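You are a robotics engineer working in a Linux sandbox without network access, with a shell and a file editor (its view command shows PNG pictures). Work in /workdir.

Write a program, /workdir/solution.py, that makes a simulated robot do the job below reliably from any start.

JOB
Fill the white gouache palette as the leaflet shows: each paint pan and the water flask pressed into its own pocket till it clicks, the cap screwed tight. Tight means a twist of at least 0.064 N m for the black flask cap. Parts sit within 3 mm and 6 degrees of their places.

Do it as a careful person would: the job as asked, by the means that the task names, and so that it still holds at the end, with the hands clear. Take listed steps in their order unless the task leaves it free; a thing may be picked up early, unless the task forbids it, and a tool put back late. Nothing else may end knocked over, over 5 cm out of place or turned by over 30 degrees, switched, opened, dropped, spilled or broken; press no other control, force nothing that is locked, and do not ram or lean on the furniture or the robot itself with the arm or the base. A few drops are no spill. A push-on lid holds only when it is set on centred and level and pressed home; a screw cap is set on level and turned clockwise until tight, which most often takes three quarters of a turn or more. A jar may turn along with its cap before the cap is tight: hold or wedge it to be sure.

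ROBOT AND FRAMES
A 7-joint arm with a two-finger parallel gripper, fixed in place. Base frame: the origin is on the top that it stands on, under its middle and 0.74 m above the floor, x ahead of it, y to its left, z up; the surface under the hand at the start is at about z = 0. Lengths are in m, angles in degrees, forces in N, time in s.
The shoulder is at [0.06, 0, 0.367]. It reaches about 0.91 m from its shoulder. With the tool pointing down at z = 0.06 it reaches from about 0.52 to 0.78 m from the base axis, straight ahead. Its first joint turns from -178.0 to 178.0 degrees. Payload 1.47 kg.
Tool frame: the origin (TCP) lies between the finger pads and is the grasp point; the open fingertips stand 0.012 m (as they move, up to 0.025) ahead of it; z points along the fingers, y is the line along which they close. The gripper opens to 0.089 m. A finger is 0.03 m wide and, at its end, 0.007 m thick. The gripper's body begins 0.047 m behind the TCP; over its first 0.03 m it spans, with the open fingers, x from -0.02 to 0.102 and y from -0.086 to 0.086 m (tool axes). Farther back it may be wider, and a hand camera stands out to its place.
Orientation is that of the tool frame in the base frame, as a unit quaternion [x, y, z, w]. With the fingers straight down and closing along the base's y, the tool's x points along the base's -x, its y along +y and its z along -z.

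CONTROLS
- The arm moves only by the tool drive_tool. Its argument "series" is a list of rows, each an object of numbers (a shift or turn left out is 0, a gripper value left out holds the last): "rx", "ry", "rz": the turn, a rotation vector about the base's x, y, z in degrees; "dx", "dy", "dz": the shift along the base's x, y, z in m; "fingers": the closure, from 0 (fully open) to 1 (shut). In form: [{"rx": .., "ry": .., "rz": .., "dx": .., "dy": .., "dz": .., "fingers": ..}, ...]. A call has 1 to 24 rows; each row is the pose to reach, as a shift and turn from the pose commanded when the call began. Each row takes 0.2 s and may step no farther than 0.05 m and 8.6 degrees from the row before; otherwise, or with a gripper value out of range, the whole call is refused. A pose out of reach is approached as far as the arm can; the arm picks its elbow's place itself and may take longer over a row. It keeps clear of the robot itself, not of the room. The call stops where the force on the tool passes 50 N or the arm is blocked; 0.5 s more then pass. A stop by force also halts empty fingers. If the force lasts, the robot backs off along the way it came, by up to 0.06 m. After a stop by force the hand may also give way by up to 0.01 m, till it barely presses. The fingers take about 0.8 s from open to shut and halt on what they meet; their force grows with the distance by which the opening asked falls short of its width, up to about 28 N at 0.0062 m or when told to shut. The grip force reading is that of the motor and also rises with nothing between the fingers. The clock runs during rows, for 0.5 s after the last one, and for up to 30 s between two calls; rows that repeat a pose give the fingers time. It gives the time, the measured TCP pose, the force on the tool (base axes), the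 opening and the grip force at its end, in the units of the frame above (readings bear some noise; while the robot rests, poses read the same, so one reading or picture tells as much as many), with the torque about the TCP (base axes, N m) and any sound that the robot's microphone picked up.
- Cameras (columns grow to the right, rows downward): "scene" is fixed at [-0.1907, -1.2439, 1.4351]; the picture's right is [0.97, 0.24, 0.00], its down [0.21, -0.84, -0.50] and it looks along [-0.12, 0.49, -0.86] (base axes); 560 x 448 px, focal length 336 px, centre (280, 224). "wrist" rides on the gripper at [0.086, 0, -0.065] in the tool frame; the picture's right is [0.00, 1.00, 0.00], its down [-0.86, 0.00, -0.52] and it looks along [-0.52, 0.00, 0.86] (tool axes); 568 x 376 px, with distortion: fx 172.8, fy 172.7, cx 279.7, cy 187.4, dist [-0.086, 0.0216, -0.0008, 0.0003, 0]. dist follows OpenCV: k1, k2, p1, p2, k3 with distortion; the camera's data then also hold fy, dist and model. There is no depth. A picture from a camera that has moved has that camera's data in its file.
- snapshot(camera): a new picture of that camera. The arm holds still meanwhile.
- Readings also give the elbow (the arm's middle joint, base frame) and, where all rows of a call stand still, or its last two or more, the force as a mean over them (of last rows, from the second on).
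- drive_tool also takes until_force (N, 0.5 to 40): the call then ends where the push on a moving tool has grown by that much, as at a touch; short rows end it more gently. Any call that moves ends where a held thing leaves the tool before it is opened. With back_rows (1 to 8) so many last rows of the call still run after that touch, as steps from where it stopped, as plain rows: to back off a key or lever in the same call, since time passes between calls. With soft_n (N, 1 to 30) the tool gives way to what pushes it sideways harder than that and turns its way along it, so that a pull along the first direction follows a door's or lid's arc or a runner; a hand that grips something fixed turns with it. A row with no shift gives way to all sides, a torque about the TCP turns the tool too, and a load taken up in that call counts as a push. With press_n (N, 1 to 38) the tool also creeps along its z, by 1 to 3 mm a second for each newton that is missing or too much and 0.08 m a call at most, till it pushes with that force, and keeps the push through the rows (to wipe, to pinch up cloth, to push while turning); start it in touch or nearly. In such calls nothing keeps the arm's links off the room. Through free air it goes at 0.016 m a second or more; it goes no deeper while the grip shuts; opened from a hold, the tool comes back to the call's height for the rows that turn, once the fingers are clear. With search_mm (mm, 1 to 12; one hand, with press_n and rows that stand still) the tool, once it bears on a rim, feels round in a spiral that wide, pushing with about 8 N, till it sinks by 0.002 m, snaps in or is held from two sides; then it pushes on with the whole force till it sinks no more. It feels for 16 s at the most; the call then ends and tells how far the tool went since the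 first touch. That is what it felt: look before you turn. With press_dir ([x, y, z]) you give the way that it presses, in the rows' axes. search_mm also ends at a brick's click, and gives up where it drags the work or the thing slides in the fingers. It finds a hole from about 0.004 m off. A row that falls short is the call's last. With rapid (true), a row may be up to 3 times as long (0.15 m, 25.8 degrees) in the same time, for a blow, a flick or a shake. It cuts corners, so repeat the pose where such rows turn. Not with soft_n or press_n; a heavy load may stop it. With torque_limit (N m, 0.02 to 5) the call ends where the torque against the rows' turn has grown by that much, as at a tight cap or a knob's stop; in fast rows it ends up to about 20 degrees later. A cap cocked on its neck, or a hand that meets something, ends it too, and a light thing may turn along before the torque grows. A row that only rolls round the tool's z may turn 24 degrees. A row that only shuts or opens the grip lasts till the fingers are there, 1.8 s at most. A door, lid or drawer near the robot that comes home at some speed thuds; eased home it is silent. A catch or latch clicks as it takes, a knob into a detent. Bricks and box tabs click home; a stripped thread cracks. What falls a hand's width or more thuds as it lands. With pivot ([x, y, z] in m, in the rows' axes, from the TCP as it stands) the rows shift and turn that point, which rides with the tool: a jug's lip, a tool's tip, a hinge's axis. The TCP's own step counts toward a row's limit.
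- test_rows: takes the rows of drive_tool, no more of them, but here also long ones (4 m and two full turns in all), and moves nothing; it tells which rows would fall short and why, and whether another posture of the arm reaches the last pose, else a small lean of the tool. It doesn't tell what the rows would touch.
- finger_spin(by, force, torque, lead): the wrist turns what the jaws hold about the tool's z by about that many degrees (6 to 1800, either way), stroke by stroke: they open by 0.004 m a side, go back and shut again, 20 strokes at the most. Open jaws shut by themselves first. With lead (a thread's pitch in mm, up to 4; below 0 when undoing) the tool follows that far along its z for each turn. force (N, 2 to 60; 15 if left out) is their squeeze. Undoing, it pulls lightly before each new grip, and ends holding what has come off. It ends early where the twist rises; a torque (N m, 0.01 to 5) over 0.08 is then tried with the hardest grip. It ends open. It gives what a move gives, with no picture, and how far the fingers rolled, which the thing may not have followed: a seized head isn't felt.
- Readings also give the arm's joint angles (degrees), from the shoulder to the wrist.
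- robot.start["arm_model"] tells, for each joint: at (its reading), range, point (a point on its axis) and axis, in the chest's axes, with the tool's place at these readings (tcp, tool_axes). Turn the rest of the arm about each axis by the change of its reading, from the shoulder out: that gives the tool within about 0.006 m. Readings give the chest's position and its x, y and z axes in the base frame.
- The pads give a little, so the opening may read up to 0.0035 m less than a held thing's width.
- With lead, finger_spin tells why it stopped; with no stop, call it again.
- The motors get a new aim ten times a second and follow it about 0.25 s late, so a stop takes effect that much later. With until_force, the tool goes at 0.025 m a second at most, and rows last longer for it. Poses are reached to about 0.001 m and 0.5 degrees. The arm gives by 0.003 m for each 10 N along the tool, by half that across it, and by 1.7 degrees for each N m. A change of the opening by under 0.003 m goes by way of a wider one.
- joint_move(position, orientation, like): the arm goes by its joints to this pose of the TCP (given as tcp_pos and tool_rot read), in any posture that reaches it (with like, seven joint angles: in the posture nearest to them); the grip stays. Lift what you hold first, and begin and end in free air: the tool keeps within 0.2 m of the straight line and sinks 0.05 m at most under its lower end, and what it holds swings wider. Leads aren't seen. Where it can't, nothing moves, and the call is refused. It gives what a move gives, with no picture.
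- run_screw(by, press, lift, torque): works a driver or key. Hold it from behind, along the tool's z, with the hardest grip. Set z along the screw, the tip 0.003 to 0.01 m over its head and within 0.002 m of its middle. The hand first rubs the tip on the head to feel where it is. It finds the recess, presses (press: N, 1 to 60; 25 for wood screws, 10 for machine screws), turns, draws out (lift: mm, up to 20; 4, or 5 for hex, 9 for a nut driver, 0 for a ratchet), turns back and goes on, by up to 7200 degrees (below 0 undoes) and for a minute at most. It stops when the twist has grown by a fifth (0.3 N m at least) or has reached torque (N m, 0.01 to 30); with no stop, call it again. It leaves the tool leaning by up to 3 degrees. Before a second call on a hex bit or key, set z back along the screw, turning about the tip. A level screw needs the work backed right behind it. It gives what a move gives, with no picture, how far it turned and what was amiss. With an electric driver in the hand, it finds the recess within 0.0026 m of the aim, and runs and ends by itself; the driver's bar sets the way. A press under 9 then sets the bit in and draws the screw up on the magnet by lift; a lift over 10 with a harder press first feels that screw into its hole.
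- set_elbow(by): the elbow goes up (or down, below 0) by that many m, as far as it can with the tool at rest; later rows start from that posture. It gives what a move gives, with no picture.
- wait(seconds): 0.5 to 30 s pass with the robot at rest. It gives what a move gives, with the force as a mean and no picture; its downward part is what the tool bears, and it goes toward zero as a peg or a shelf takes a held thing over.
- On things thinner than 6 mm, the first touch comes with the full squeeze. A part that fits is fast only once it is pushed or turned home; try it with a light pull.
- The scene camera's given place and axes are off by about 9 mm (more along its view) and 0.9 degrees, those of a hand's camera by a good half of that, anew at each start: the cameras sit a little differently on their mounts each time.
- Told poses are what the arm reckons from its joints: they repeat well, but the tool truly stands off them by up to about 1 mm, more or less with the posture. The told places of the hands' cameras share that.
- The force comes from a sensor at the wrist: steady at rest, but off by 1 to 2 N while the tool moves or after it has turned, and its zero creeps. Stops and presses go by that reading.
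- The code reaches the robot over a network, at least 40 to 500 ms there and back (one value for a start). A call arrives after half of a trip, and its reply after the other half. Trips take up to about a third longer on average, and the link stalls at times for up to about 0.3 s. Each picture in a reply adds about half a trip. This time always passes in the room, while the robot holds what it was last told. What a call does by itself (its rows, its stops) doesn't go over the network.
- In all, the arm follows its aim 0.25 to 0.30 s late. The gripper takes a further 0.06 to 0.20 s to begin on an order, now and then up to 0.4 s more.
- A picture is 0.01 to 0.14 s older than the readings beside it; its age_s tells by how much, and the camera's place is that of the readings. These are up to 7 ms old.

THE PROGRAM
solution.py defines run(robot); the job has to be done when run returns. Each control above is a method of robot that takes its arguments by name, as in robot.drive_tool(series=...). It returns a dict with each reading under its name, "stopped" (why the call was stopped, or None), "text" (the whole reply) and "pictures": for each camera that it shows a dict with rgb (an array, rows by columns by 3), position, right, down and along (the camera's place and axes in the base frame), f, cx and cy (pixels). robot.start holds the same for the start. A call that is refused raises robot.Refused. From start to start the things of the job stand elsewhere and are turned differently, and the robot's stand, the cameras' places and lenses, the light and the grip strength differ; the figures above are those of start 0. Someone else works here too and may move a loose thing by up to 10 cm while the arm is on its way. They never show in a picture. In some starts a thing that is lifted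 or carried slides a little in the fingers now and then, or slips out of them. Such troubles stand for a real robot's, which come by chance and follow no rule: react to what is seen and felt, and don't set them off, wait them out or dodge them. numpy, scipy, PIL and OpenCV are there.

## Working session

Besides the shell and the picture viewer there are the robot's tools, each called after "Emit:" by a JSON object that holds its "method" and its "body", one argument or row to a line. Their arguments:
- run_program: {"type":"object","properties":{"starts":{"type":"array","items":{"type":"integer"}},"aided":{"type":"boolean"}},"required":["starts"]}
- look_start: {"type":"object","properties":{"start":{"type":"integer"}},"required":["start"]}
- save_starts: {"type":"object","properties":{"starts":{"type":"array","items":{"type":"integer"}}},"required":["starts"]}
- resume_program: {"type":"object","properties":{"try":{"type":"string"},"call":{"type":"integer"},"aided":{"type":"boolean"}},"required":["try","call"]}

Start 0 reads:
t: 0.0
tcp_pos: [0.2953, -0.2793, 0.34]
tool_rot: [0.0, 1.0, 0.0, 0.0]
force: [0.0, 0.0, 0.0]
wrist_torque: [0.0, 0.0, 0.0]
gripper_width: 0.0889
grip_force: 0.1
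joint angles: [-55.2, -20.7, 4.7, 135.3, 1.8, 65.3, 128.5]
elbow: [0.0317, 0.0469, 0.66]
chest position: [-0.0, -0.0, 0.3668]
chest axes: [[1.0, 0.0004, 0.0], [-0.0004, 1.0, 0.0], [0.0, 0.0, 1.0]]
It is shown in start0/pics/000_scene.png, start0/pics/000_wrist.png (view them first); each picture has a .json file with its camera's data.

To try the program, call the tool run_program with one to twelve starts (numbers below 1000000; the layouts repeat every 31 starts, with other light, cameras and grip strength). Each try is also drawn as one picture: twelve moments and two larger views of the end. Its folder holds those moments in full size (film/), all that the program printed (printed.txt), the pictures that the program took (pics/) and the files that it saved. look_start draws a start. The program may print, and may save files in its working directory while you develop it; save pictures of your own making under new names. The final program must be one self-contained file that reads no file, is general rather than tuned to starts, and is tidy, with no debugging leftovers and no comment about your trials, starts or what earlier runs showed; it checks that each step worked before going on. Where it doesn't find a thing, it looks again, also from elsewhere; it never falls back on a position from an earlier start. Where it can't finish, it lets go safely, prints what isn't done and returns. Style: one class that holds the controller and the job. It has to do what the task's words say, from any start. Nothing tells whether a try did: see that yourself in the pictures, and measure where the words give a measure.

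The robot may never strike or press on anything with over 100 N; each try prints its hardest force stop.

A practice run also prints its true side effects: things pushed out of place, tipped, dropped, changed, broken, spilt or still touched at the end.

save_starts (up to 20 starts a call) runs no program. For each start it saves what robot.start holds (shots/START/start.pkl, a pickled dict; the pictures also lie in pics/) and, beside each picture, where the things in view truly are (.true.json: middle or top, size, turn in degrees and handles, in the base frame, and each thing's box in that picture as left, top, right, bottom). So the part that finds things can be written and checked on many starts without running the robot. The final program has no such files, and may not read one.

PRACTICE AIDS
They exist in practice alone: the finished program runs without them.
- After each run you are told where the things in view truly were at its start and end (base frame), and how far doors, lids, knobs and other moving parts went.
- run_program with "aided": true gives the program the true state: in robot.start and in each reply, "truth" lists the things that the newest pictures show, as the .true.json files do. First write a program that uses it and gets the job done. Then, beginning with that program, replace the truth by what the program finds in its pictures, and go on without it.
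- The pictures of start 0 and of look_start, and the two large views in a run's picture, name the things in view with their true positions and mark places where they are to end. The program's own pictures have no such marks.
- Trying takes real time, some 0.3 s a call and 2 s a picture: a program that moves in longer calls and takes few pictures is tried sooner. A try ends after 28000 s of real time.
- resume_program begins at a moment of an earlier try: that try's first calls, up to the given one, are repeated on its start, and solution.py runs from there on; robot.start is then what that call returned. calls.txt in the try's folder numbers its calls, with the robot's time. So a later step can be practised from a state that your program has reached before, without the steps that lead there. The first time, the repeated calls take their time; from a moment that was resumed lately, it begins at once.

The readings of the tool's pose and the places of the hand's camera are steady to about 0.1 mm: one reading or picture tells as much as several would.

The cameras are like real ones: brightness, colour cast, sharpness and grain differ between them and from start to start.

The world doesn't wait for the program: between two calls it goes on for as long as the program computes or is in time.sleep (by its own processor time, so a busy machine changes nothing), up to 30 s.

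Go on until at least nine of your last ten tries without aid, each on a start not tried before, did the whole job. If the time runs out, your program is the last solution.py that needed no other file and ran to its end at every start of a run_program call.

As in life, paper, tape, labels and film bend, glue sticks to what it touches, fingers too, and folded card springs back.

```bash
cd /workdir; ls -laR . | head -50; cat start0/pics/*.json; nproc; free -g
```

```text
.:
total 16
drwxr-xr-x  4 agent agent 4096 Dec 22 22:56 .
drwxr-xr-x 22 root  root  4096 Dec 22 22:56 ..
drwxr-xr-x  2 agent agent 4096 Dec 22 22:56 pics
drwxr-xr-x  3 agent agent 4096 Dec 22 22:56 start0

./pics:
total 8
drwxr-xr-x 2 agent agent 4096 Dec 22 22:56 .
drwxr-xr-x 4 agent agent 4096 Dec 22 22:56 ..

./start0:
total 12
drwxr-xr-x 3 agent agent 4096 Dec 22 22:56 .
drwxr-xr-x 4 agent agent 4096 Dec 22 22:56 ..
drwxr-xr-x 2 agent agent 4096 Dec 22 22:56 pics

./start0/pics:
total 692
drwxr-xr-x 2 agent agent   4096 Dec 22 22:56 .
drwxr-xr-x 3 agent agent   4096 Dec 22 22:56 ..
-rw-r--r-- 1 agent agent    199 Jan  1  1970 000_scene.json
-rw-r--r-- 1 agent agent 413042 Jan  1  1970 000_scene.png
-rw-r--r-- 1 agent agent    273 Jan  1  1970 000_wrist.json
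-rw-r--r-- 1 agent agent 277313 Jan  1  1970 000_wrist.png
{"position": [-0.1907, -1.2439, 1.4351], "right": [0.9699, 0.2437, 0.0], "down": [0.2105, -0.8379, -0.5037], "along": [-0.1227, 0.4885, -0.8639], "f": 335.9, "cx": 280.0, "cy": 224.0, "age_s": 0.047}{"position": [0.2094, -0.2794, 0.4046], "right": [0.0001, 1.0, -0.001], "down": [0.8556, 0.0003, 0.5176], "along": [0.5176, -0.001, -0.8556], "f": 172.8, "cx": 279.7, "cy": 187.4, "fy": 172.7, "dist": [-0.086, 0.0216, -0.0008, 0.0003, 0], "model": "radial", "age_s": 0.036}2
               total        used        free      shared  buff/cache   available
Mem:               3           0           3           0           0           3
Swap:              0           0           0
```

View /workdir/start0/pics/000_scene.png

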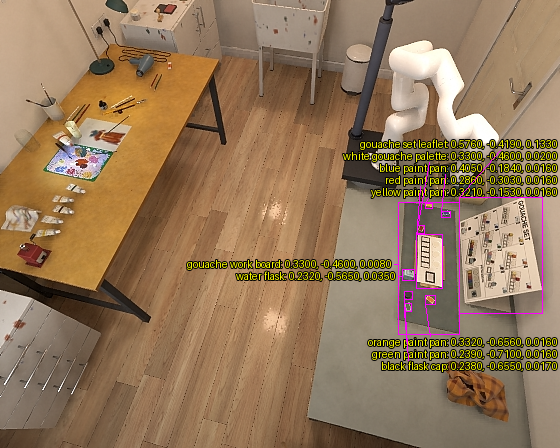

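View /workdir/start0/pics/000_wrist.png

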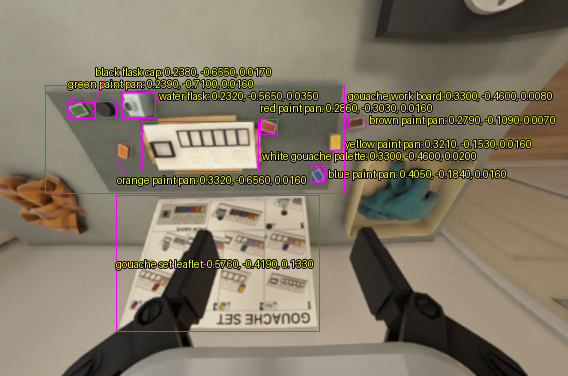

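Emit:
{"method": "save_starts", "body": {
  "starts": [0,1,2,3,4,5,6,7,8,9,10,11,12,13,14,15]
}}

```text
shots/0: start.pkl, pics/000_scene.true.json, pics/000_wrist.true.json
shots/1: start.pkl, pics/000_scene.true.json, pics/000_wrist.true.json
shots/2: start.pkl, pics/000_scene.true.json, pics/000_wrist.true.json
shots/3: start.pkl, pics/000_scene.true.json, pics/000_wrist.true.json
shots/4: start.pkl, pics/000_scene.true.json, pics/000_wrist.true.json
shots/5: start.pkl, pics/000_scene.true.json, pics/000_wrist.true.json
shots/6: start.pkl, pics/000_scene.true.json, pics/000_wrist.true.json
shots/7: start.pkl, pics/000_scene.true.json, pics/000_wrist.true.json
shots/8: start.pkl, pics/000_scene.true.json, pics/000_wrist.true.json
shots/9: start.pkl, pics/000_scene.true.json, pics/000_wrist.true.json
shots/10: start.pkl, pics/000_scene.true.json, pics/000_wrist.true.json
shots/11: start.pkl, pics/000_scene.true.json, pics/000_wrist.true.json
shots/12: start.pkl, pics/000_scene.true.json, pics/000_wrist.true.json
shots/13: start.pkl, pics/000_scene.true.json, pics/000_wrist.true.json
shots/14: start.pkl, pics/000_scene.true.json, pics/000_wrist.true.json
shots/15: start.pkl, pics/000_scene.true.json, pics/000_wrist.true.json
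```

Emit:
{"method": "look_start", "body": {
  "start": 1
}}

```text
t: 0.0
tcp_pos: [0.2287, 0.3415, 0.2598]
tool_rot: [-0.001, 1.0, -0.001, 0.0]
force: [0.0, 0.0, 0.0]
wrist_torque: [0.0, 0.0, 0.0]
gripper_width: 0.0889
grip_force: 0.0
joint angles: [56.7, -11.9, 6.8, 141.3, 1.8, 50.6, -117.8]
elbow: [0.05, -0.004, 0.664]
chest position: [0.0001, -0.0, 0.367]
chest axes: [[1.0, 0.0, 0.0], [0.0, 1.0, 0.0], [0.0, 0.0, 1.0]]
pictures: runs/002_start1/pics/000_scene.png, runs/002_start1/pics/000_wrist.png
```

```bash
cd /workdir; ls . shots/0 shots/0/pics runs/*; cat shots/0/pics/000_wrist.true.json; echo; cat shots/0/pics/000_scene.true.json; python3 -c "
import pickle
d=pickle.load(open('shots/0/start.pkl','rb'))
for k,v in d.items():
    if k=='pictures':
        for c,p in v.items(): print(c,{a:(b if a!='rgb' else b.shape) for a,b in p.items()})
    else: print(k,':',v)
"
```

```text
.:
pics
runs
shots
start0

runs/002_start1:
pics

shots/0:
pics
start.pkl

shots/0/pics:
000_scene.json
000_scene.png
000_scene.true.json
000_wrist.json
000_wrist.png
000_wrist.true.json
{"time_s": 0.0, "things": [{"name": "yellow paint pan", "centre": [0.321, -0.153, 0.016], "size": [0.02, 0.032, 0.014], "yaw": 95.0, "tilt": 0, "foot_top_z": [0.009, 0.023], "box": [329, 133, 341, 150]}, {"name": "orange paint pan", "centre": [0.332, -0.656, 0.016], "size": [0.02, 0.032, 0.014], "yaw": 58.0, "tilt": 0, "foot_top_z": [0.009, 0.023], "box": [117, 143, 131, 159]}, {"name": "red paint pan", "centre": [0.286, -0.303, 0.016], "size": [0.02, 0.032, 0.014], "yaw": -20.0, "tilt": 0, "foot_top_z": [0.009, 0.023], "box": [260, 119, 277, 134]}, {"name": "blue paint pan", "centre": [0.405, -0.184, 0.016], "size": [0.02, 0.032, 0.014], "yaw": 121.0, "tilt": 0, "foot_top_z": [0.009, 0.023], "box": [311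, 166, 324, 182]}, {"name": "green paint pan", "centre": [0.239, -0.71, 0.016], "size": [0.02, 0.032, 0.014], "yaw": 14.0, "tilt": 0, "foot_top_z": [0.009, 0.023], "box": [68, 102, 94, 118]}, {"name": "brown paint pan", "centre": [0.279, -0.109, 0.007], "size": [0.02, 0.032, 0.014], "yaw": 11.0, "tilt": 0, "foot_top_z": [0.0, 0.014], "box": [348, 115, 365, 129]}, {"name": "water flask", "centre": [0.232, -0.565, 0.035], "size": [0.04, 0.03, 0.052], "yaw": -4.0, "tilt": 0, "foot_top_z": [0.009, 0.061], "box": [122, 92, 155, 118]}, {"name": "black flask cap", "centre": [0.238, -0.655, 0.017], "size": [0.03, 0.03, 0.015], "yaw": 166.0, "tilt": 0, "foot_top_z": [0.009, 0.024], "box": [95, 101, 116, 117]}, {"name": "white gouache palette", "centre": [0.33, -0.46, 0.02], "size": [0.25, 0.11, 0.021], "yaw": -90.0, "tilt": 0, "foot_top_z": [0.009, 0.03], "box": [142, 121, 258, 171]}, {"name": "gouache work board", "centre": [0.33, -0.46, 0.008], "size": [0.62, 0.25, 0.015], "yaw": -90.0, "tilt": 0, "foot_top_z": [0.0, 0.015], "box": [45, 85, 344, 193]}, {"name": "gouache set leaflet", "centre": [0.576, -0.419, 0.133], "size": [0.42, 0.193, 0.265], "yaw": -89.0, "tilt": 0, "foot_top_z": [0.0, 0.265], "box": [116, 195, 319, 331]}]}
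{"time_s": 0.0, "things": [{"name": "yellow paint pan", "centre": [0.321, -0.153, 0.016], "size": [0.02, 0.032, 0.014], "yaw": 95.0, "tilt": 0, "foot_top_z": [0.009, 0.023], "box": [425, 203, 432, 208]}, {"name": "orange paint pan", "centre": [0.332, -0.656, 0.016], "size": [0.02, 0.032, 0.014], "yaw": 58.0, "tilt": 0, "foot_top_z": [0.009, 0.023], "box": [425, 295, 435, 304]}, {"name": "red paint pan", "centre": [0.286, -0.303, 0.016], "size": [0.02, 0.032, 0.014], "yaw": -20.0, "tilt": 0, "foot_top_z": [0.009, 0.023], "box": [417, 225, 424, 233]}, {"name": "blue paint pan", "centre": [0.405, -0.184, 0.016], "size": [0.02, 0.032, 0.014], "yaw": 121.0, "tilt": 0, "foot_top_z": [0.009, 0.023], "box": [441, 211, 450, 217]}, {"name": "green paint pan", "centre": [0.239, -0.71, 0.016], "size": [0.02, 0.032, 0.014], "yaw": 14.0, "tilt": 0, "foot_top_z": [0.009, 0.023], "box": [404, 303, 411, 311]}, {"name": "brown paint pan", "centre": [0.279, -0.109, 0.007], "size": [0.02, 0.032, 0.014], "yaw": 11.0, "tilt": 0, "foot_top_z": [0.0, 0.014]}, {"name": "water flask", "centre": [0.232, -0.565, 0.035], "size": [0.04, 0.03, 0.052], "yaw": -4.0, "tilt": 0, "foot_top_z": [0.009, 0.061], "box": [402, 269, 414, 280]}, {"name": "black flask cap", "centre": [0.238, -0.655, 0.017], "size": [0.03, 0.03, 0.015], "yaw": 166.0, "tilt": 0, "foot_top_z": [0.009, 0.024], "box": [404, 291, 412, 299]}, {"name": "white gouache palette", "centre": [0.33, -0.46, 0.02], "size": [0.25, 0.11, 0.021], "yaw": -90.0, "tilt": 0, "foot_top_z": [0.009, 0.03], "box": [416, 234, 442, 288]}, {"name": "gouache work board", "centre": [0.33, -0.46, 0.008], "size": [0.62, 0.25, 0.015], "yaw": -90.0, "tilt": 0, "foot_top_z": [0.0, 0.015], "box": [398, 202, 459, 334]}, {"name": "gouache set leaflet", "centre": [0.576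, -0.419, 0.133], "size": [0.42, 0.193, 0.265], "yaw": -89.0, "tilt": 0, "foot_top_z": [0.0, 0.265], "box": [459, 197, 542, 313]}]}stopped : None
text : t: 0.0
tcp_pos: [0.2953, -0.2793, 0.34]
tool_rot: [0.0, 1.0, 0.0, 0.0]
force: [0.0, 0.0, 0.0]
wrist_torque: [0.0, 0.0, 0.0]
gripper_width: 0.0889
grip_force: 0.1
joint angles: [-55.2, -20.7, 4.7, 135.3, 1.8, 65.3, 128.5]
elbow: [0.0317, 0.0469, 0.66]
chest position: [-0.0, -0.0, 0.3668]
chest axes: [[1.0, 0.0004, 0.0], [-0.0004, 1.0, 0.0], [0.0, 0.0, 1.0]]
t : 0.0
tcp_pos : [0.2953, -0.2793, 0.34]
tool_rot : [0.0, 1.0, 0.0, 0.0]
force : [0.0, 0.0, 0.0]
wrist_torque : [0.0, 0.0, 0.0]
gripper_width : 0.0889
grip_force : 0.1
joint angles : [-55.2, -20.7, 4.7, 135.3, 1.8, 65.3, 128.5]
elbow : [0.0317, 0.0469, 0.66]
chest position : [-0.0, -0.0, 0.3668]
chest axes : [[1.0, 0.0004, 0.0], [-0.0004, 1.0, 0.0], [0.0, 0.0, 1.0]]
scene {'position': array([-0.1907, -1.2439,  1.4351]), 'right': array([0.9699, 0.2437, 0.    ]), 'down': array([ 0.2105, -0.8379, -0.5037]), 'along': array([-0.1227,  0.4885, -0.8639]), 'f': 335.9, 'cx': 280.0, 'cy': 224.0, 'age_s': 0.047, 'rgb': (448, 560, 3)}
wrist {'position': array([ 0.2094, -0.2794,  0.4046]), 'right': array([ 1.e-04,  1.e+00, -1.e-03]), 'down': array([8.556e-01, 3.000e-04, 5.176e-01]), 'along': array([ 0.5176, -0.001 , -0.8556]), 'f': 172.8, 'cx': 279.7, 'cy': 187.4, 'fy': 172.7, 'dist': array([-0.086 ,  0.0216, -0.0008,  0.0003,  0.    ]), 'model': 'radial', 'age_s': 0.036, 'rgb': (376, 568, 3)}
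arm_model : {'at': [-55.16, -20.68, 4.7, 135.35, 1.82, 65.3, 128.46], 'range': [[-175.0, 175.0], [-116.0, 118.0], [-175.0, 175.0], [-3.0, 181.0], [-175.0, 175.0], [-95.0, 178.0], [-175.0, 175.0]], 'point': [[0.06, 0.0, 0.0], [0.06, 0.0, 0.0], [0.0009, 0.0849, 0.2742], [0.0324, 0.0472, 0.2926], [0.248, -0.2202, 0.2198], [0.248, -0.2202, 0.2198], [0.2953, -0.2797, 0.1227]], 'axis': [[0.0, 0.0, 1.0], [0.8208, 0.5712, 0.0], [-0.2017, 0.2899, 0.9356], [0.7743, 0.6322, -0.0289], [0.5651, -0.7112, -0.4182], [0.783, 0.6221, 0.0], [-0.0002, 0.0003, -1.0]], 'slides': [False, False, False, False, False, False, False], 'tcp': [0.2952, -0.2797, -0.0271], 'tool_axes': [[-1.0, -0.0002, 0.0002], [-0.0002, 1.0, 0.0003], [-0.0002, 0.0003, -1.0]]}
```

View /workdir/runs/002_start1/pics/000_scene.png

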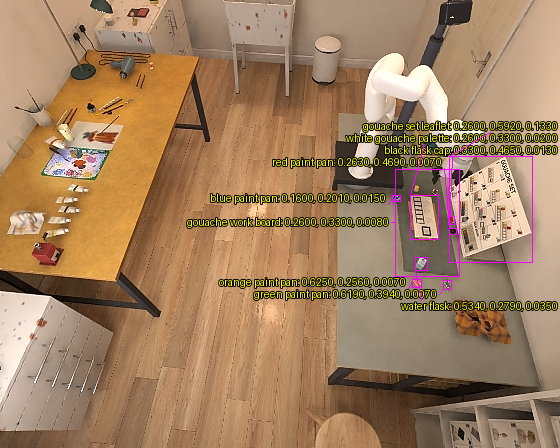

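View /workdir/runs/002_start1/pics/000_wrist.png

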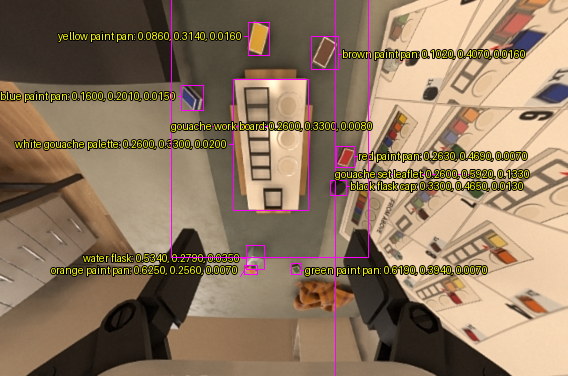

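Emit:
{"method": "save_starts", "body": {
  "starts": [16,17,18,19,20,21,22,23,24,25,26,27,28,29,30]
}}

```text
shots/16: start.pkl, pics/000_scene.true.json, pics/000_wrist.true.json
shots/17: start.pkl, pics/000_scene.true.json, pics/000_wrist.true.json
shots/18: start.pkl, pics/000_scene.true.json, pics/000_wrist.true.json
shots/19: start.pkl, pics/000_scene.true.json, pics/000_wrist.true.json
shots/20: start.pkl, pics/000_scene.true.json, pics/000_wrist.true.json
shots/21: start.pkl, pics/000_scene.true.json, pics/000_wrist.true.json
shots/22: start.pkl, pics/000_scene.true.json, pics/000_wrist.true.json
shots/23: start.pkl, pics/000_scene.true.json, pics/000_wrist.true.json
shots/24: start.pkl, pics/000_scene.true.json, pics/000_wrist.true.json
shots/25: start.pkl, pics/000_scene.true.json, pics/000_wrist.true.json
shots/26: start.pkl, pics/000_scene.true.json, pics/000_wrist.true.json
shots/27: start.pkl, pics/000_scene.true.json, pics/000_wrist.true.json
shots/28: start.pkl, pics/000_scene.true.json, pics/000_wrist.true.json
shots/29: start.pkl, pics/000_scene.true.json, pics/000_wrist.true.json
shots/30: start.pkl, pics/000_scene.true.json, pics/000_wrist.true.json
```

```bash
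cd /workdir; cat > survey.py <<'E'
import json,pickle,glob,numpy as np
for s in range(31):
    try: d=pickle.load(open(f'shots/{s}/start.pkl','rb'))
    except: continue
    T={}
    for c in ('scene','wrist'):
        for t in json.load(open(f'shots/{s}/pics/000_{c}.true.json'))['things']: T[t['name']]=t
    p=T['white gouache palette']; a=np.radians(p['yaw']); R=np.array([[np.cos(a),np.sin(a)],[-np.sin(a),np.cos(a)]])
    print(s,'tcp',d['tcp_pos'],d['tool_rot'],'pal',p['centre'],p['yaw'],p['size'])
    o=[]
    for n,t in T.items():
        if 'palette' in n: continue
        q=R@(np.array(t['centre'][:2])-p['centre'][:2])
        o.append(f"{n.replace(' paint pan','').replace('gouache ','')[:7]}({q[0]*1e3:.0f},{q[1]*1e3:.0f},{t['centre'][2]*1e3:.0f},y{(t['yaw']-p['yaw']+180)%360-180:.0f}{',T%d'%t['tilt'] if t['tilt'] else ''})")
    print('    ',' '.join(o))
E
python3 survey.py
```

```text
0 tcp [0.2953, -0.2793, 0.34] [0.0, 1.0, 0.0, 0.0] pal [0.33, -0.46, 0.02] -90.0 [0.25, 0.11, 0.021]
     yellow(-307,-9,16,y-175) orange(196,2,16,y148) red(-157,-44,16,y70) blue(-276,75,16,y-149) green(250,-91,16,y104) brown(-351,-51,7,y101) water f(105,-98,35,y86) black f(195,-92,17,y-104) work bo(0,0,8,y0) set lea(-41,246,133,y1)
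1 tcp [0.2287, 0.3415, 0.2598] [-0.001, 1.0, -0.001, 0.0] pal [0.26, 0.33, 0.02] 0.0 [0.25, 0.11, 0.021]
     yellow(-174,-16,16,y-109) orange(365,-74,7,y-53) red(3,139,7,y76) blue(-100,-129,15,y-32,T31) green(359,64,7,y115) brown(-158,77,16,y-114) water f(274,-51,35,y151) black f(70,135,13,y-87,T23) work bo(0,0,8,y0) set lea(0,262,133,y0)
2 tcp [0.5255, -0.0964, 0.2613] [-0.001, 1.0, 0.0, 0.0] pal [0.523, -0.057, 0.02] -45.0 [0.25, 0.11, 0.021]
     yellow(-43,-97,16,y34) orange(351,55,7,y23) blue(-270,8,16,y-12) green(151,117,16,y156) brown(-5,93,16,y-145) water f(324,-129,31,y156,T23) black f(247,19,17,y9) work bo(0,0,8,y0) set lea(-49,255,133,y0)
3 tcp [0.2993, 0.2098, 0.2814] [0.0, 1.0, 0.0, -0.001] pal [0.488, -0.092, 0.02] -45.0 [0.25, 0.11, 0.021]Traceback (most recent call last):
  File "/workdir/survey.py", line 14, in <module>
    o.append(f"{n.replace(' paint pan','').replace('gouache ','')[:7]}({q[0]*1e3:.0f},{q[1]*1e3:.0f},{t['centre'][2]*1e3:.0f},y{(t['yaw']-p['yaw']+180)%360-180:.0f}{',T%d'%t['tilt'] if t['tilt'] else ''})")
                                                                                                                                 ~^^^^^^^
KeyError: 'yaw'
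```

```bash
cd /workdir; sed -i "s/(t\['yaw'\]-p/(t.get('yaw',0)-p/; s/if t\['tilt'\] else/if t.get('tilt') else/" survey.py; python3 survey.py; cat shots/3/pics/000_wrist.true.json
```

```text
0 tcp [0.2953, -0.2793, 0.34] [0.0, 1.0, 0.0, 0.0] pal [0.33, -0.46, 0.02] -90.0 [0.25, 0.11, 0.021]
     yellow(-307,-9,16,y-175) orange(196,2,16,y148) red(-157,-44,16,y70) blue(-276,75,16,y-149) green(250,-91,16,y104) brown(-351,-51,7,y101) water f(105,-98,35,y86) black f(195,-92,17,y-104) work bo(0,0,8,y0) set lea(-41,246,133,y1)
1 tcp [0.2287, 0.3415, 0.2598] [-0.001, 1.0, -0.001, 0.0] pal [0.26, 0.33, 0.02] 0.0 [0.25, 0.11, 0.021]
     yellow(-174,-16,16,y-109) orange(365,-74,7,y-53) red(3,139,7,y76) blue(-100,-129,15,y-32,T31) green(359,64,7,y115) brown(-158,77,16,y-114) water f(274,-51,35,y151) black f(70,135,13,y-87,T23) work bo(0,0,8,y0) set lea(0,262,133,y0)
2 tcp [0.5255, -0.0964, 0.2613] [-0.001, 1.0, 0.0, 0.0] pal [0.523, -0.057, 0.02] -45.0 [0.25, 0.11, 0.021]
     yellow(-43,-97,16,y34) orange(351,55,7,y23) blue(-270,8,16,y-12) green(151,117,16,y156) brown(-5,93,16,y-145) water f(324,-129,31,y156,T23) black f(247,19,17,y9) work bo(0,0,8,y0) set lea(-49,255,133,y0)
3 tcp [0.2993, 0.2098, 0.2814] [0.0, 1.0, 0.0, -0.001] pal [0.488, -0.092, 0.02] -45.0 [0.25, 0.11, 0.021]
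     yellow(-196,-39,16,y41) orange(240,146,7,y23) red(-214,117,16,y-112) blue(-338,120,7,y124) green(193,105,16,y-59) brown(-10,119,16,y-173) water f(-80,-202,26,y42) black f(87,120,17,y48) teal t-(-514,148,36,y45) sample (-511,140,30,y0) set lea(0,262,133,y0)
4 tcp [0.3171, -0.2576, 0.2755] [0.0, 1.0, 0.0, 0.0] pal [0.523, -0.127, 0.02] -45.0 [0.25, 0.11, 0.021]
     yellow(-21,-119,16,y-7) orange(233,-44,16,y135) red(-92,99,16,y1) blue(-195,-198,7,y65) green(255,114,16,y71) brown(114,-152,7,y-165) water f(84,118,35,y-89) black f(259,-116,17,y112) work bo(0,0,8,y0)
5 tcp [0.4464, -0.1245, 0.3393] [-0.001, 1.0, 0.0, 0.001] pal [0.523, -0.057, 0.02] -45.0 [0.25, 0.11, 0.021]
     yellow(-1,-85,16,y-171) orange(244,74,16,y126) red(-95,107,16,y-122) blue(-201,-150,7,y169) green(179,-151,7,y54) brown(-280,91,16,y154) water f(-9,114,35,y67) black f(114,-136,12,y-171,T21) work bo(0,0,8,y0) set lea(32,252,133,y0)
{"time_s": 0.0, "things": [{"name": "yellow paint pan", "centre": [0.322, 0.019, 0.016], "size": [0.02, 0.032, 0.014], "yaw": -4.0, "tilt": 0, "foot_top_z": [0.009, 0.023], "box": [174, 140, 195, 153]}, {"name": "orange paint pan", "centre": [0.761, -0.158, 0.007], "size": [0.02, 0.032, 0.014], "yaw": -22.0, "tilt": 0, "foot_top_z": [0.0, 0.014]}, {"name": "red paint pan", "centre": [0.419, 0.142, 0.016], "size": [0.02, 0.032, 0.014], "yaw": -157.0, "tilt": 0, "foot_top_z": [0.009, 0.023], "box": [239, 180, 257, 195]}, {"name": "blue paint pan", "centre": [0.334, 0.232, 0.007], "size": [0.02, 0.032, 0.014], "yaw": 79.0, "tilt": 0, "foot_top_z": [0.0, 0.014], "box": [282, 142, 296, 159]}, {"name": "green paint pan", "centre": [0.699, -0.154, 0.016], "size": [0.02, 0.032, 0.014], "yaw": -104.0, "tilt": 0, "foot_top_z": [0.009, 0.023], "box": [162, 254, 171, 265]}, {"name":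 "brown paint pan", "centre": [0.565, -0.001, 0.016], "size": [0.02, 0.032, 0.014], "yaw": 142.0, "tilt": 0, "foot_top_z": [0.009, 0.023]}, {"name": "water flask", "centre": [0.289, -0.178, 0.026], "size": [0.04, 0.03, 0.052], "yaw": -3.0, "tilt": 0, "foot_top_z": [0.0, 0.052], "box": [62, 120, 106, 146]}, {"name": "black flask cap", "centre": [0.634, -0.069, 0.017], "size": [0.03, 0.03, 0.015], "yaw": 3.0, "tilt": 0, "foot_top_z": [0.009, 0.024]}, {"name": "teal t-shirt", "centre": [0.229, 0.376, 0.036], "corners": [[0.193, 0.273, 0.015], [0.339, 0.346, 0.011], [0.222, 0.496, 0.007], [0.138, 0.394, 0.007]], "top_z": 0.107, "own_corners": [[0.21, 0.383, 0.025], [0.221, 0.364, 0.005], [0.285, 0.405, 0.005], [0.172, 0.285, 0.012]], "lies_open": 0.19, "neck": [0.27, 0.329, 0.005], "box": [315, 29, 445, 157]}, {"name": "sample basket", "centre": [0.226, 0.368, 0.03], "size": [0.27, 0.25, 0.06], "yaw": -45.0, "tilt": 0, "foot_top_z": [0.0, 0.06], "box": [266, -10, 496, 192]}, {"name": "gouache set leaflet", "centre": [0.673, 0.093, 0.133], "size": [0.42, 0.193, 0.265], "yaw": -45.0, "tilt": 0, "foot_top_z": [0.0, 0.265], "box": [183, 198, 314, 322]}, {"name": "white gouache palette", "centre": [0.488, -0.092, 0.02], "size": [0.25, 0.11, 0.021], "yaw": -45.0, "tilt": 0, "foot_top_z": [0.009, 0.03], "box": [125, 163, 206, 244]}]}Traceback (most recent call last):
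  File "/workdir/survey.py", line 8, in <module>
    p=T['white gouache palette']; a=np.radians(p['yaw']); R=np.array([[np.cos(a),np.sin(a)],[-np.sin(a),np.cos(a)]])
      ~^^^^^^^^^^^^^^^^^^^^^^^^^
KeyError: 'white gouache palette'
```

```bash
cd /workdir; sed -i "s/    p=T\['white gouache palette'\];/    p=T.get('white gouache palette') or T.get('gouache work board') or dict(centre=[0,0,0],yaw=0,size=None);/" survey.py; python3 survey.py | tail -n +13
python3 - <<'E'
import pickle,numpy as np,cv2
for cam,n in (('wrist',16),('scene',16)):
  for k in range(2):
    ims=[]
    for s in range(k*16,k*16+16):
        if s>30: ims.append(ims[0]*0); continue
        im=pickle.load(open(f'shots/{s}/start.pkl','rb'))['pictures'][cam]['rgb'][:,:,::-1].copy()
        im=cv2.resize(im,(480,int(480*im.shape[0]/im.shape[1])),interpolation=cv2.INTER_AREA)
        cv2.putText(im,str(s),(5,25),0,1,(0,255,0),2); ims.append(im)
    cv2.imwrite(f'm_{cam}{k}.png',np.vstack([np.hstack(ims[i*4:i*4+4]) for i in range(4)]))
E
```

```text
6 tcp [0.4025, -0.017, 0.3393] [0.0, 1.0, 0.0, 0.001] pal [0, 0, 0] 0 None
     yellow(717,-193,12,y-136,T19) orange(230,-333,16,y126) red(658,-276,16,y139) blue(732,-248,16,y49) green(152,-431,16,y-91) brown(505,-235,16,y161) water f(271,-420,35,y47) black f(304,-214,17,y136)
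7 tcp [0.3093, -0.2848, 0.313] [0.0, 1.0, 0.0, 0.0] pal [0.559, -0.092, 0.02] -45.0 [0.25, 0.11, 0.021]
     yellow(-359,-30,7,y-1) orange(324,-154,7,y-144) red(-126,-147,7,y-85) blue(-315,114,15,y56,T29) green(-13,102,16,y-43) brown(-229,7,16,y-16) water f(108,121,35,y-75) black f(241,28,17,y11) work bo(0,0,8,y0)
8 tcp [0.4467, -0.1883, 0.3011] [0.0, 1.0, 0.0, 0.0] pal [0.453, -0.127, 0.02] -45.0 [0.25, 0.11, 0.021]
     yellow(-298,143,7,y117) orange(49,-152,7,y66) red(-71,-151,7,y152) blue(-241,73,16,y115) green(138,112,16,y24) brown(-138,-149,7,y-180) water f(177,4,35,y56) black f(301,-91,17,y168) work bo(0,0,8,y0) set lea(64,264,133,y0)
9 tcp [0.4415, 0.1119, 0.3015] [0.0, 1.0, 0.001, 0.0] pal [0.523, -0.057, 0.02] -45.0 [0.25, 0.11, 0.021]
     yellow(-262,-57,16,y-20) orange(206,131,14,y8,T29) red(-81,-148,7,y-71) blue(-167,-129,15,y171,T33) green(98,107,16,y-43) brown(-211,119,16,y-174) water f(272,-112,35,y-39) black f(348,-72,8,y-51) set lea(-32,252,133,y0) work bo(0,0,8,y0) teal t-(-514,148,36,y45) sample (-510,141,30,y0)
10 tcp [0.3238, -0.1546, 0.3117] [0.0, 1.0, 0.0, 0.0] pal [0.474, 0.007, 0.02] -135.0 [0.25, 0.11, 0.021]
     orange(134,98,16,y103) red(-272,-75,16,y-78) blue(-168,-75,16,y-113) green(-112,-154,7,y-125) brown(-251,-2,16,y-115) water f(369,78,15,y-109,T90) black f(258,148,8,y-123) work bo(0,0,8,y0) set lea(-0,262,133,y0) checked(509,161,21,y135)
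11 tcp [0.4457, 0.126, 0.2819] [0.0, 1.0, 0.0, 0.001] pal [0.523, -0.057, 0.02] -45.0 [0.25, 0.11, 0.021]
     yellow(-81,118,16,y39) orange(359,-3,7,y-42) red(-356,-50,7,y-153) blue(-211,-151,7,y44) green(64,-92,16,y162) brown(-301,1,16,y6) water f(121,110,35,y74) black f(316,-60,14,y16,T32) set lea(-62,265,133,y1) work bo(0,0,8,y0) teal t-(-514,148,36,y45) sample (-510,141,30,y0)
12 tcp [0.4284, 0.3185, 0.3311] [0.0, 1.0, 0.0, 0.0] pal [0.33, 0.24, 0.02] -90.0 [0.25, 0.11, 0.021]
     yellow(-248,-74,16,y83) orange(117,135,11,y84,T41) red(-289,29,16,y140) blue(-194,-137,11,y85,T30) green(194,114,16,y62) brown(-245,111,16,y-19) water f(303,22,35,y130) black f(87,-115,17,y-37) set lea(0,262,133,y0) work bo(0,0,8,y0)
13 tcp [0.3884, -0.2399, 0.2992] [0.0, 1.0, 0.0, 0.0] pal [0.488, -0.021, 0.02] -45.0 [0.25, 0.11, 0.021]
     yellow(-334,126,7,y110) orange(315,105,15,y62,T29) red(-87,120,16,y-59) blue(-354,-30,7,y-57) green(-1,-95,16,y-127) brown(-257,13,16,y160) water f(202,12,35,y-84) black f(320,-8,13,y-151,T24) work bo(0,0,8,y0)
14 tcp [0.2297, 0.45, 0.2808] [0.0, 1.0, 0.0, 0.0] pal [0.56, 0.33, 0.02] 0.0 [0.25, 0.11, 0.021]
     yellow(-241,92,16,y-96) orange(-26,143,10,y121,T90) red(-291,-137,12,y18,T20) blue(-300,13,16,y50) green(170,-98,16,y-167) brown(-143,-142,7,y-69) water f(-49,-166,20,y-80,T90) black f(90,113,17,y10) teal t-(-514,148,36,y0) sample (-510,140,30,y0) set lea(-46,266,133,y1) work bo(0,0,8,y0)
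15 tcp [0.394, 0.2406, 0.2614] [0.0, 1.0, 0.0, 0.001] pal [0, 0, 0] 0 None
     yellow(494,198,7,y77) orange(707,-287,16,y32) red(620,-8,16,y36) blue(296,-158,7,y-32) green(558,-217,16,y86) brown(331,57,14,y-106,T25) water f(744,-403,35,y125) black f(578,-399,8,y-13) teal t-(335,340,36,y0) sample (332,332,30,y-45)
16 tcp [0.4617, -0.0291, 0.2606] [0.0, 1.0, 0.0, 0.0] pal [0.41, 0.28, 0.02] 0.0 [0.25, 0.11, 0.021]
     yellow(156,104,16,y-21) orange(46,-222,7,y-51) green(352,-129,7,y-176) water f(-35,-124,35,y43) black f(316,-48,14,y60,T33) work bo(0,0,8,y0)
17 tcp [0.2674, -0.274, 0.2944] [-0.001, 1.0, 0.0, 0.0] pal [0.488, -0.021, 0.02] -45.0 [0.25, 0.11, 0.021]
     yellow(-147,93,16,y-92) orange(179,-172,7,y-30) red(-110,-108,16,y-112) blue(-185,37,16,y12) green(337,-112,7,y-158) brown(-229,-88,16,y17) water f(57,-139,32,y126,T19) black f(46,120,17,y-168) work bo(0,0,8,y0)
18 tcp [0.0429, -0.4068, 0.2799] [-0.001, 1.0, 0.0, 0.0] pal [0.34, -0.33, 0.02] 180.0 [0.25, 0.11, 0.021]
     yellow(-236,-21,16,y86) orange(-38,-91,16,y-65) red(-256,-133,13,y15,T24) blue(-284,114,16,y-172) green(229,103,16,y-145) brown(-249,42,16,y-175) water f(-94,102,35,y49) black f(255,-105,17,y93) checked(509,162,21,y-180) work bo(0,0,8,y0) set lea(-30,253,133,y-3)
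19 tcp [0.4284, 0.1254, 0.2727] [0.0, 1.0, 0.0, 0.0] pal [0, 0, 0] 0 None
     yellow(551,-196,16,y35) orange(401,-167,16,y-109) red(699,-181,16,y-153) blue(693,-354,16,y-126) green(515,-136,7,y-51) brown(584,-397,16,y-135) water f(258,-384,35,y2)
20 tcp [0.2187, 0.4093, 0.2929] [0.0, 1.0, 0.001, 0.0] pal [0.33, 0.34, 0.02] -90.0 [0.25, 0.11, 0.021]
     yellow(61,115,16,y-52) orange(110,-150,7,y13) red(-233,40,16,y52) blue(3,120,16,y-27) green(264,112,16,y-76) brown(-2,-89,16,y-7) water f(203,26,35,y-22) black f(48,-178,8,y114) work bo(0,0,8,y0) set lea(15,270,133,y0)
21 tcp [0.2656, -0.3654, 0.3493] [0.0, 1.0, 0.0, 0.0] pal [0, 0, 0] 0 None
     yellow(400,-57,16,y-147) orange(713,-81,16,y-96) red(622,19,16,y83) blue(422,161,16,y-47) green(678,-224,16,y-60) brown(520,116,16,y-128) water f(804,-248,35,y75) black f(642,-419,8,y29)
22 tcp [0.4185, -0.1976, 0.3266] [0.0, 1.0, 0.0, 0.0] pal [0.33, -0.06, 0.02] -90.0 [0.25, 0.11, 0.021]
     yellow(-317,-77,14,y-122,T25) orange(101,-115,16,y-32) red(-321,86,12,y-30,T23) blue(-42,112,16,y-42) green(348,-106,7,y80) brown(-308,24,16,y-145) water f(283,139,32,y108,T19) black f(317,-154,8,y-121) set lea(-4,252,133,y-2) work bo(0,0,8,y0)
23 tcp [0.4284, -0.1645, 0.3216] [0.001, 1.0, 0.0, 0.0] pal [0.474, 0.078, 0.02] -135.0 [0.25, 0.11, 0.021]
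     yellow(-288,137,11,y-106,T43) orange(244,-144,7,y-141) red(-219,-58,16,y-81) blue(-257,-122,16,y-108) green(249,130,14,y-148,T28) brown(-268,-56,16,y-75) water f(49,-160,15,y37,T90) black f(121,-101,17,y-55) set lea(-0,262,133,y0) work bo(0,0,8,y0) checked(509,161,21,y135)
24 tcp [0.4216, 0.3139, 0.2503] [0.0, 1.0, 0.0, 0.0] pal [0, 0, 0] 0 None
     yellow(458,177,16,y-52) orange(830,-152,7,y134) red(333,141,11,y110,T37) blue(457,121,16,y-30) green(613,-346,7,y-129) brown(451,-139,16,y174) water f(648,-32,35,y-9) black f(687,-365,17,y179) teal t-(300,376,36,y0) sample (297,368,30,y-45) set lea(722,111,133,y-48)
25 tcp [0.4516, -0.1009, 0.3212] [-0.001, 1.0, 0.0, 0.0] pal [0.28, -0.31, 0.02] -90.0 [0.25, 0.11, 0.021]
     yellow(76,-95,16,y-12) orange(25,-123,16,y-114) red(-227,73,16,y-105) blue(-70,86,16,y-94) green(282,46,16,y-70) brown(-66,-87,16,y101) water f(358,-85,26,y178) black f(351,-27,8,y-62) set lea(-47,262,133,y0) work bo(0,0,8,y0) teal t-(-514,147,36,y90) sample (-510,140,30,y0)
26 tcp [0.3371, 0.163, 0.3013] [0.0, 1.0, 0.0, 0.0] pal [0.488, -0.092, 0.02] -45.0 [0.25, 0.11, 0.021]
     orange(212,-27,16,y141) red(-72,-103,16,y58) blue(-161,12,16,y99) green(48,103,16,y-142) brown(-52,-194,7,y154) water f(125,-149,26,y13) black f(290,93,17,y20) teal t-(-514,148,36,y45) sample (-511,140,30,y0) work bo(0,0,8,y0) set lea(38,264,133,y-1)
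27 tcp [0.4841, 0.0541, 0.3343] [-0.001, 1.0, 0.0, 0.0] pal [0.559, -0.163, 0.02] -45.0 [0.25, 0.11, 0.021]
     yellow(-309,53,16,y52) orange(147,-119,16,y-12) red(-252,24,16,y119) blue(-177,-155,7,y120) green(315,-102,14,y53,T26) brown(-308,-52,16,y-124) water f(-66,-93,35,y-128) black f(78,-95,17,y112) set lea(-14,245,133,y-2) work bo(0,0,8,y0) teal t-(-514,148,36,y45) sample (-511,140,30,y0)
28 tcp [0.4461, 0.1236, 0.3184] [0.0, 1.0, 0.0, 0.0] pal [0.488, -0.092, 0.02] -45.0 [0.25, 0.11, 0.021]
     yellow(-28,124,16,y101) orange(214,30,16,y127) red(-151,-105,16,y49) blue(-302,-46,16,y76) green(30,-134,13,y167,T23) water f(-31,-153,26,y-64) black f(199,-153,8,y-136) set lea(0,262,133,y0) work bo(0,0,8,y0) teal t-(-514,148,36,y45) sample (-511,140,30,y0)
29 tcp [0.3162, 0.2503, 0.2657] [0.0, 1.0, 0.0, 0.0] pal [0.474, 0.219, 0.02] -135.0 [0.25, 0.11, 0.021]
     yellow(59,-88,16,y7) orange(282,-42,16,y-5) red(-291,-152,7,y-151) blue(-112,-96,16,y136) green(205,21,16,y130) brown(-190,-153,7,y171) water f(142,-103,35,y119) black f(96,91,17,y-105) work bo(0,0,8,y0) set lea(42,251,133,y-2)
30 tcp [0.3607, -0.2499, 0.333] [0.0, 1.0, 0.0, 0.0] pal [0.39, -0.28, 0.02] -180.0 [0.25, 0.11, 0.021]
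     yellow(-348,-143,7,y109) orange(237,-139,12,y-156,T17) red(-239,-98,16,y100) blue(-328,132,7,y20) green(-53,-108,16,y41) brown(-124,-154,7,y-55) water f(204,116,35,y97) black f(-40,112,17,y-31) work bo(0,0,8,y0) set lea(12,262,133,y-1)
```

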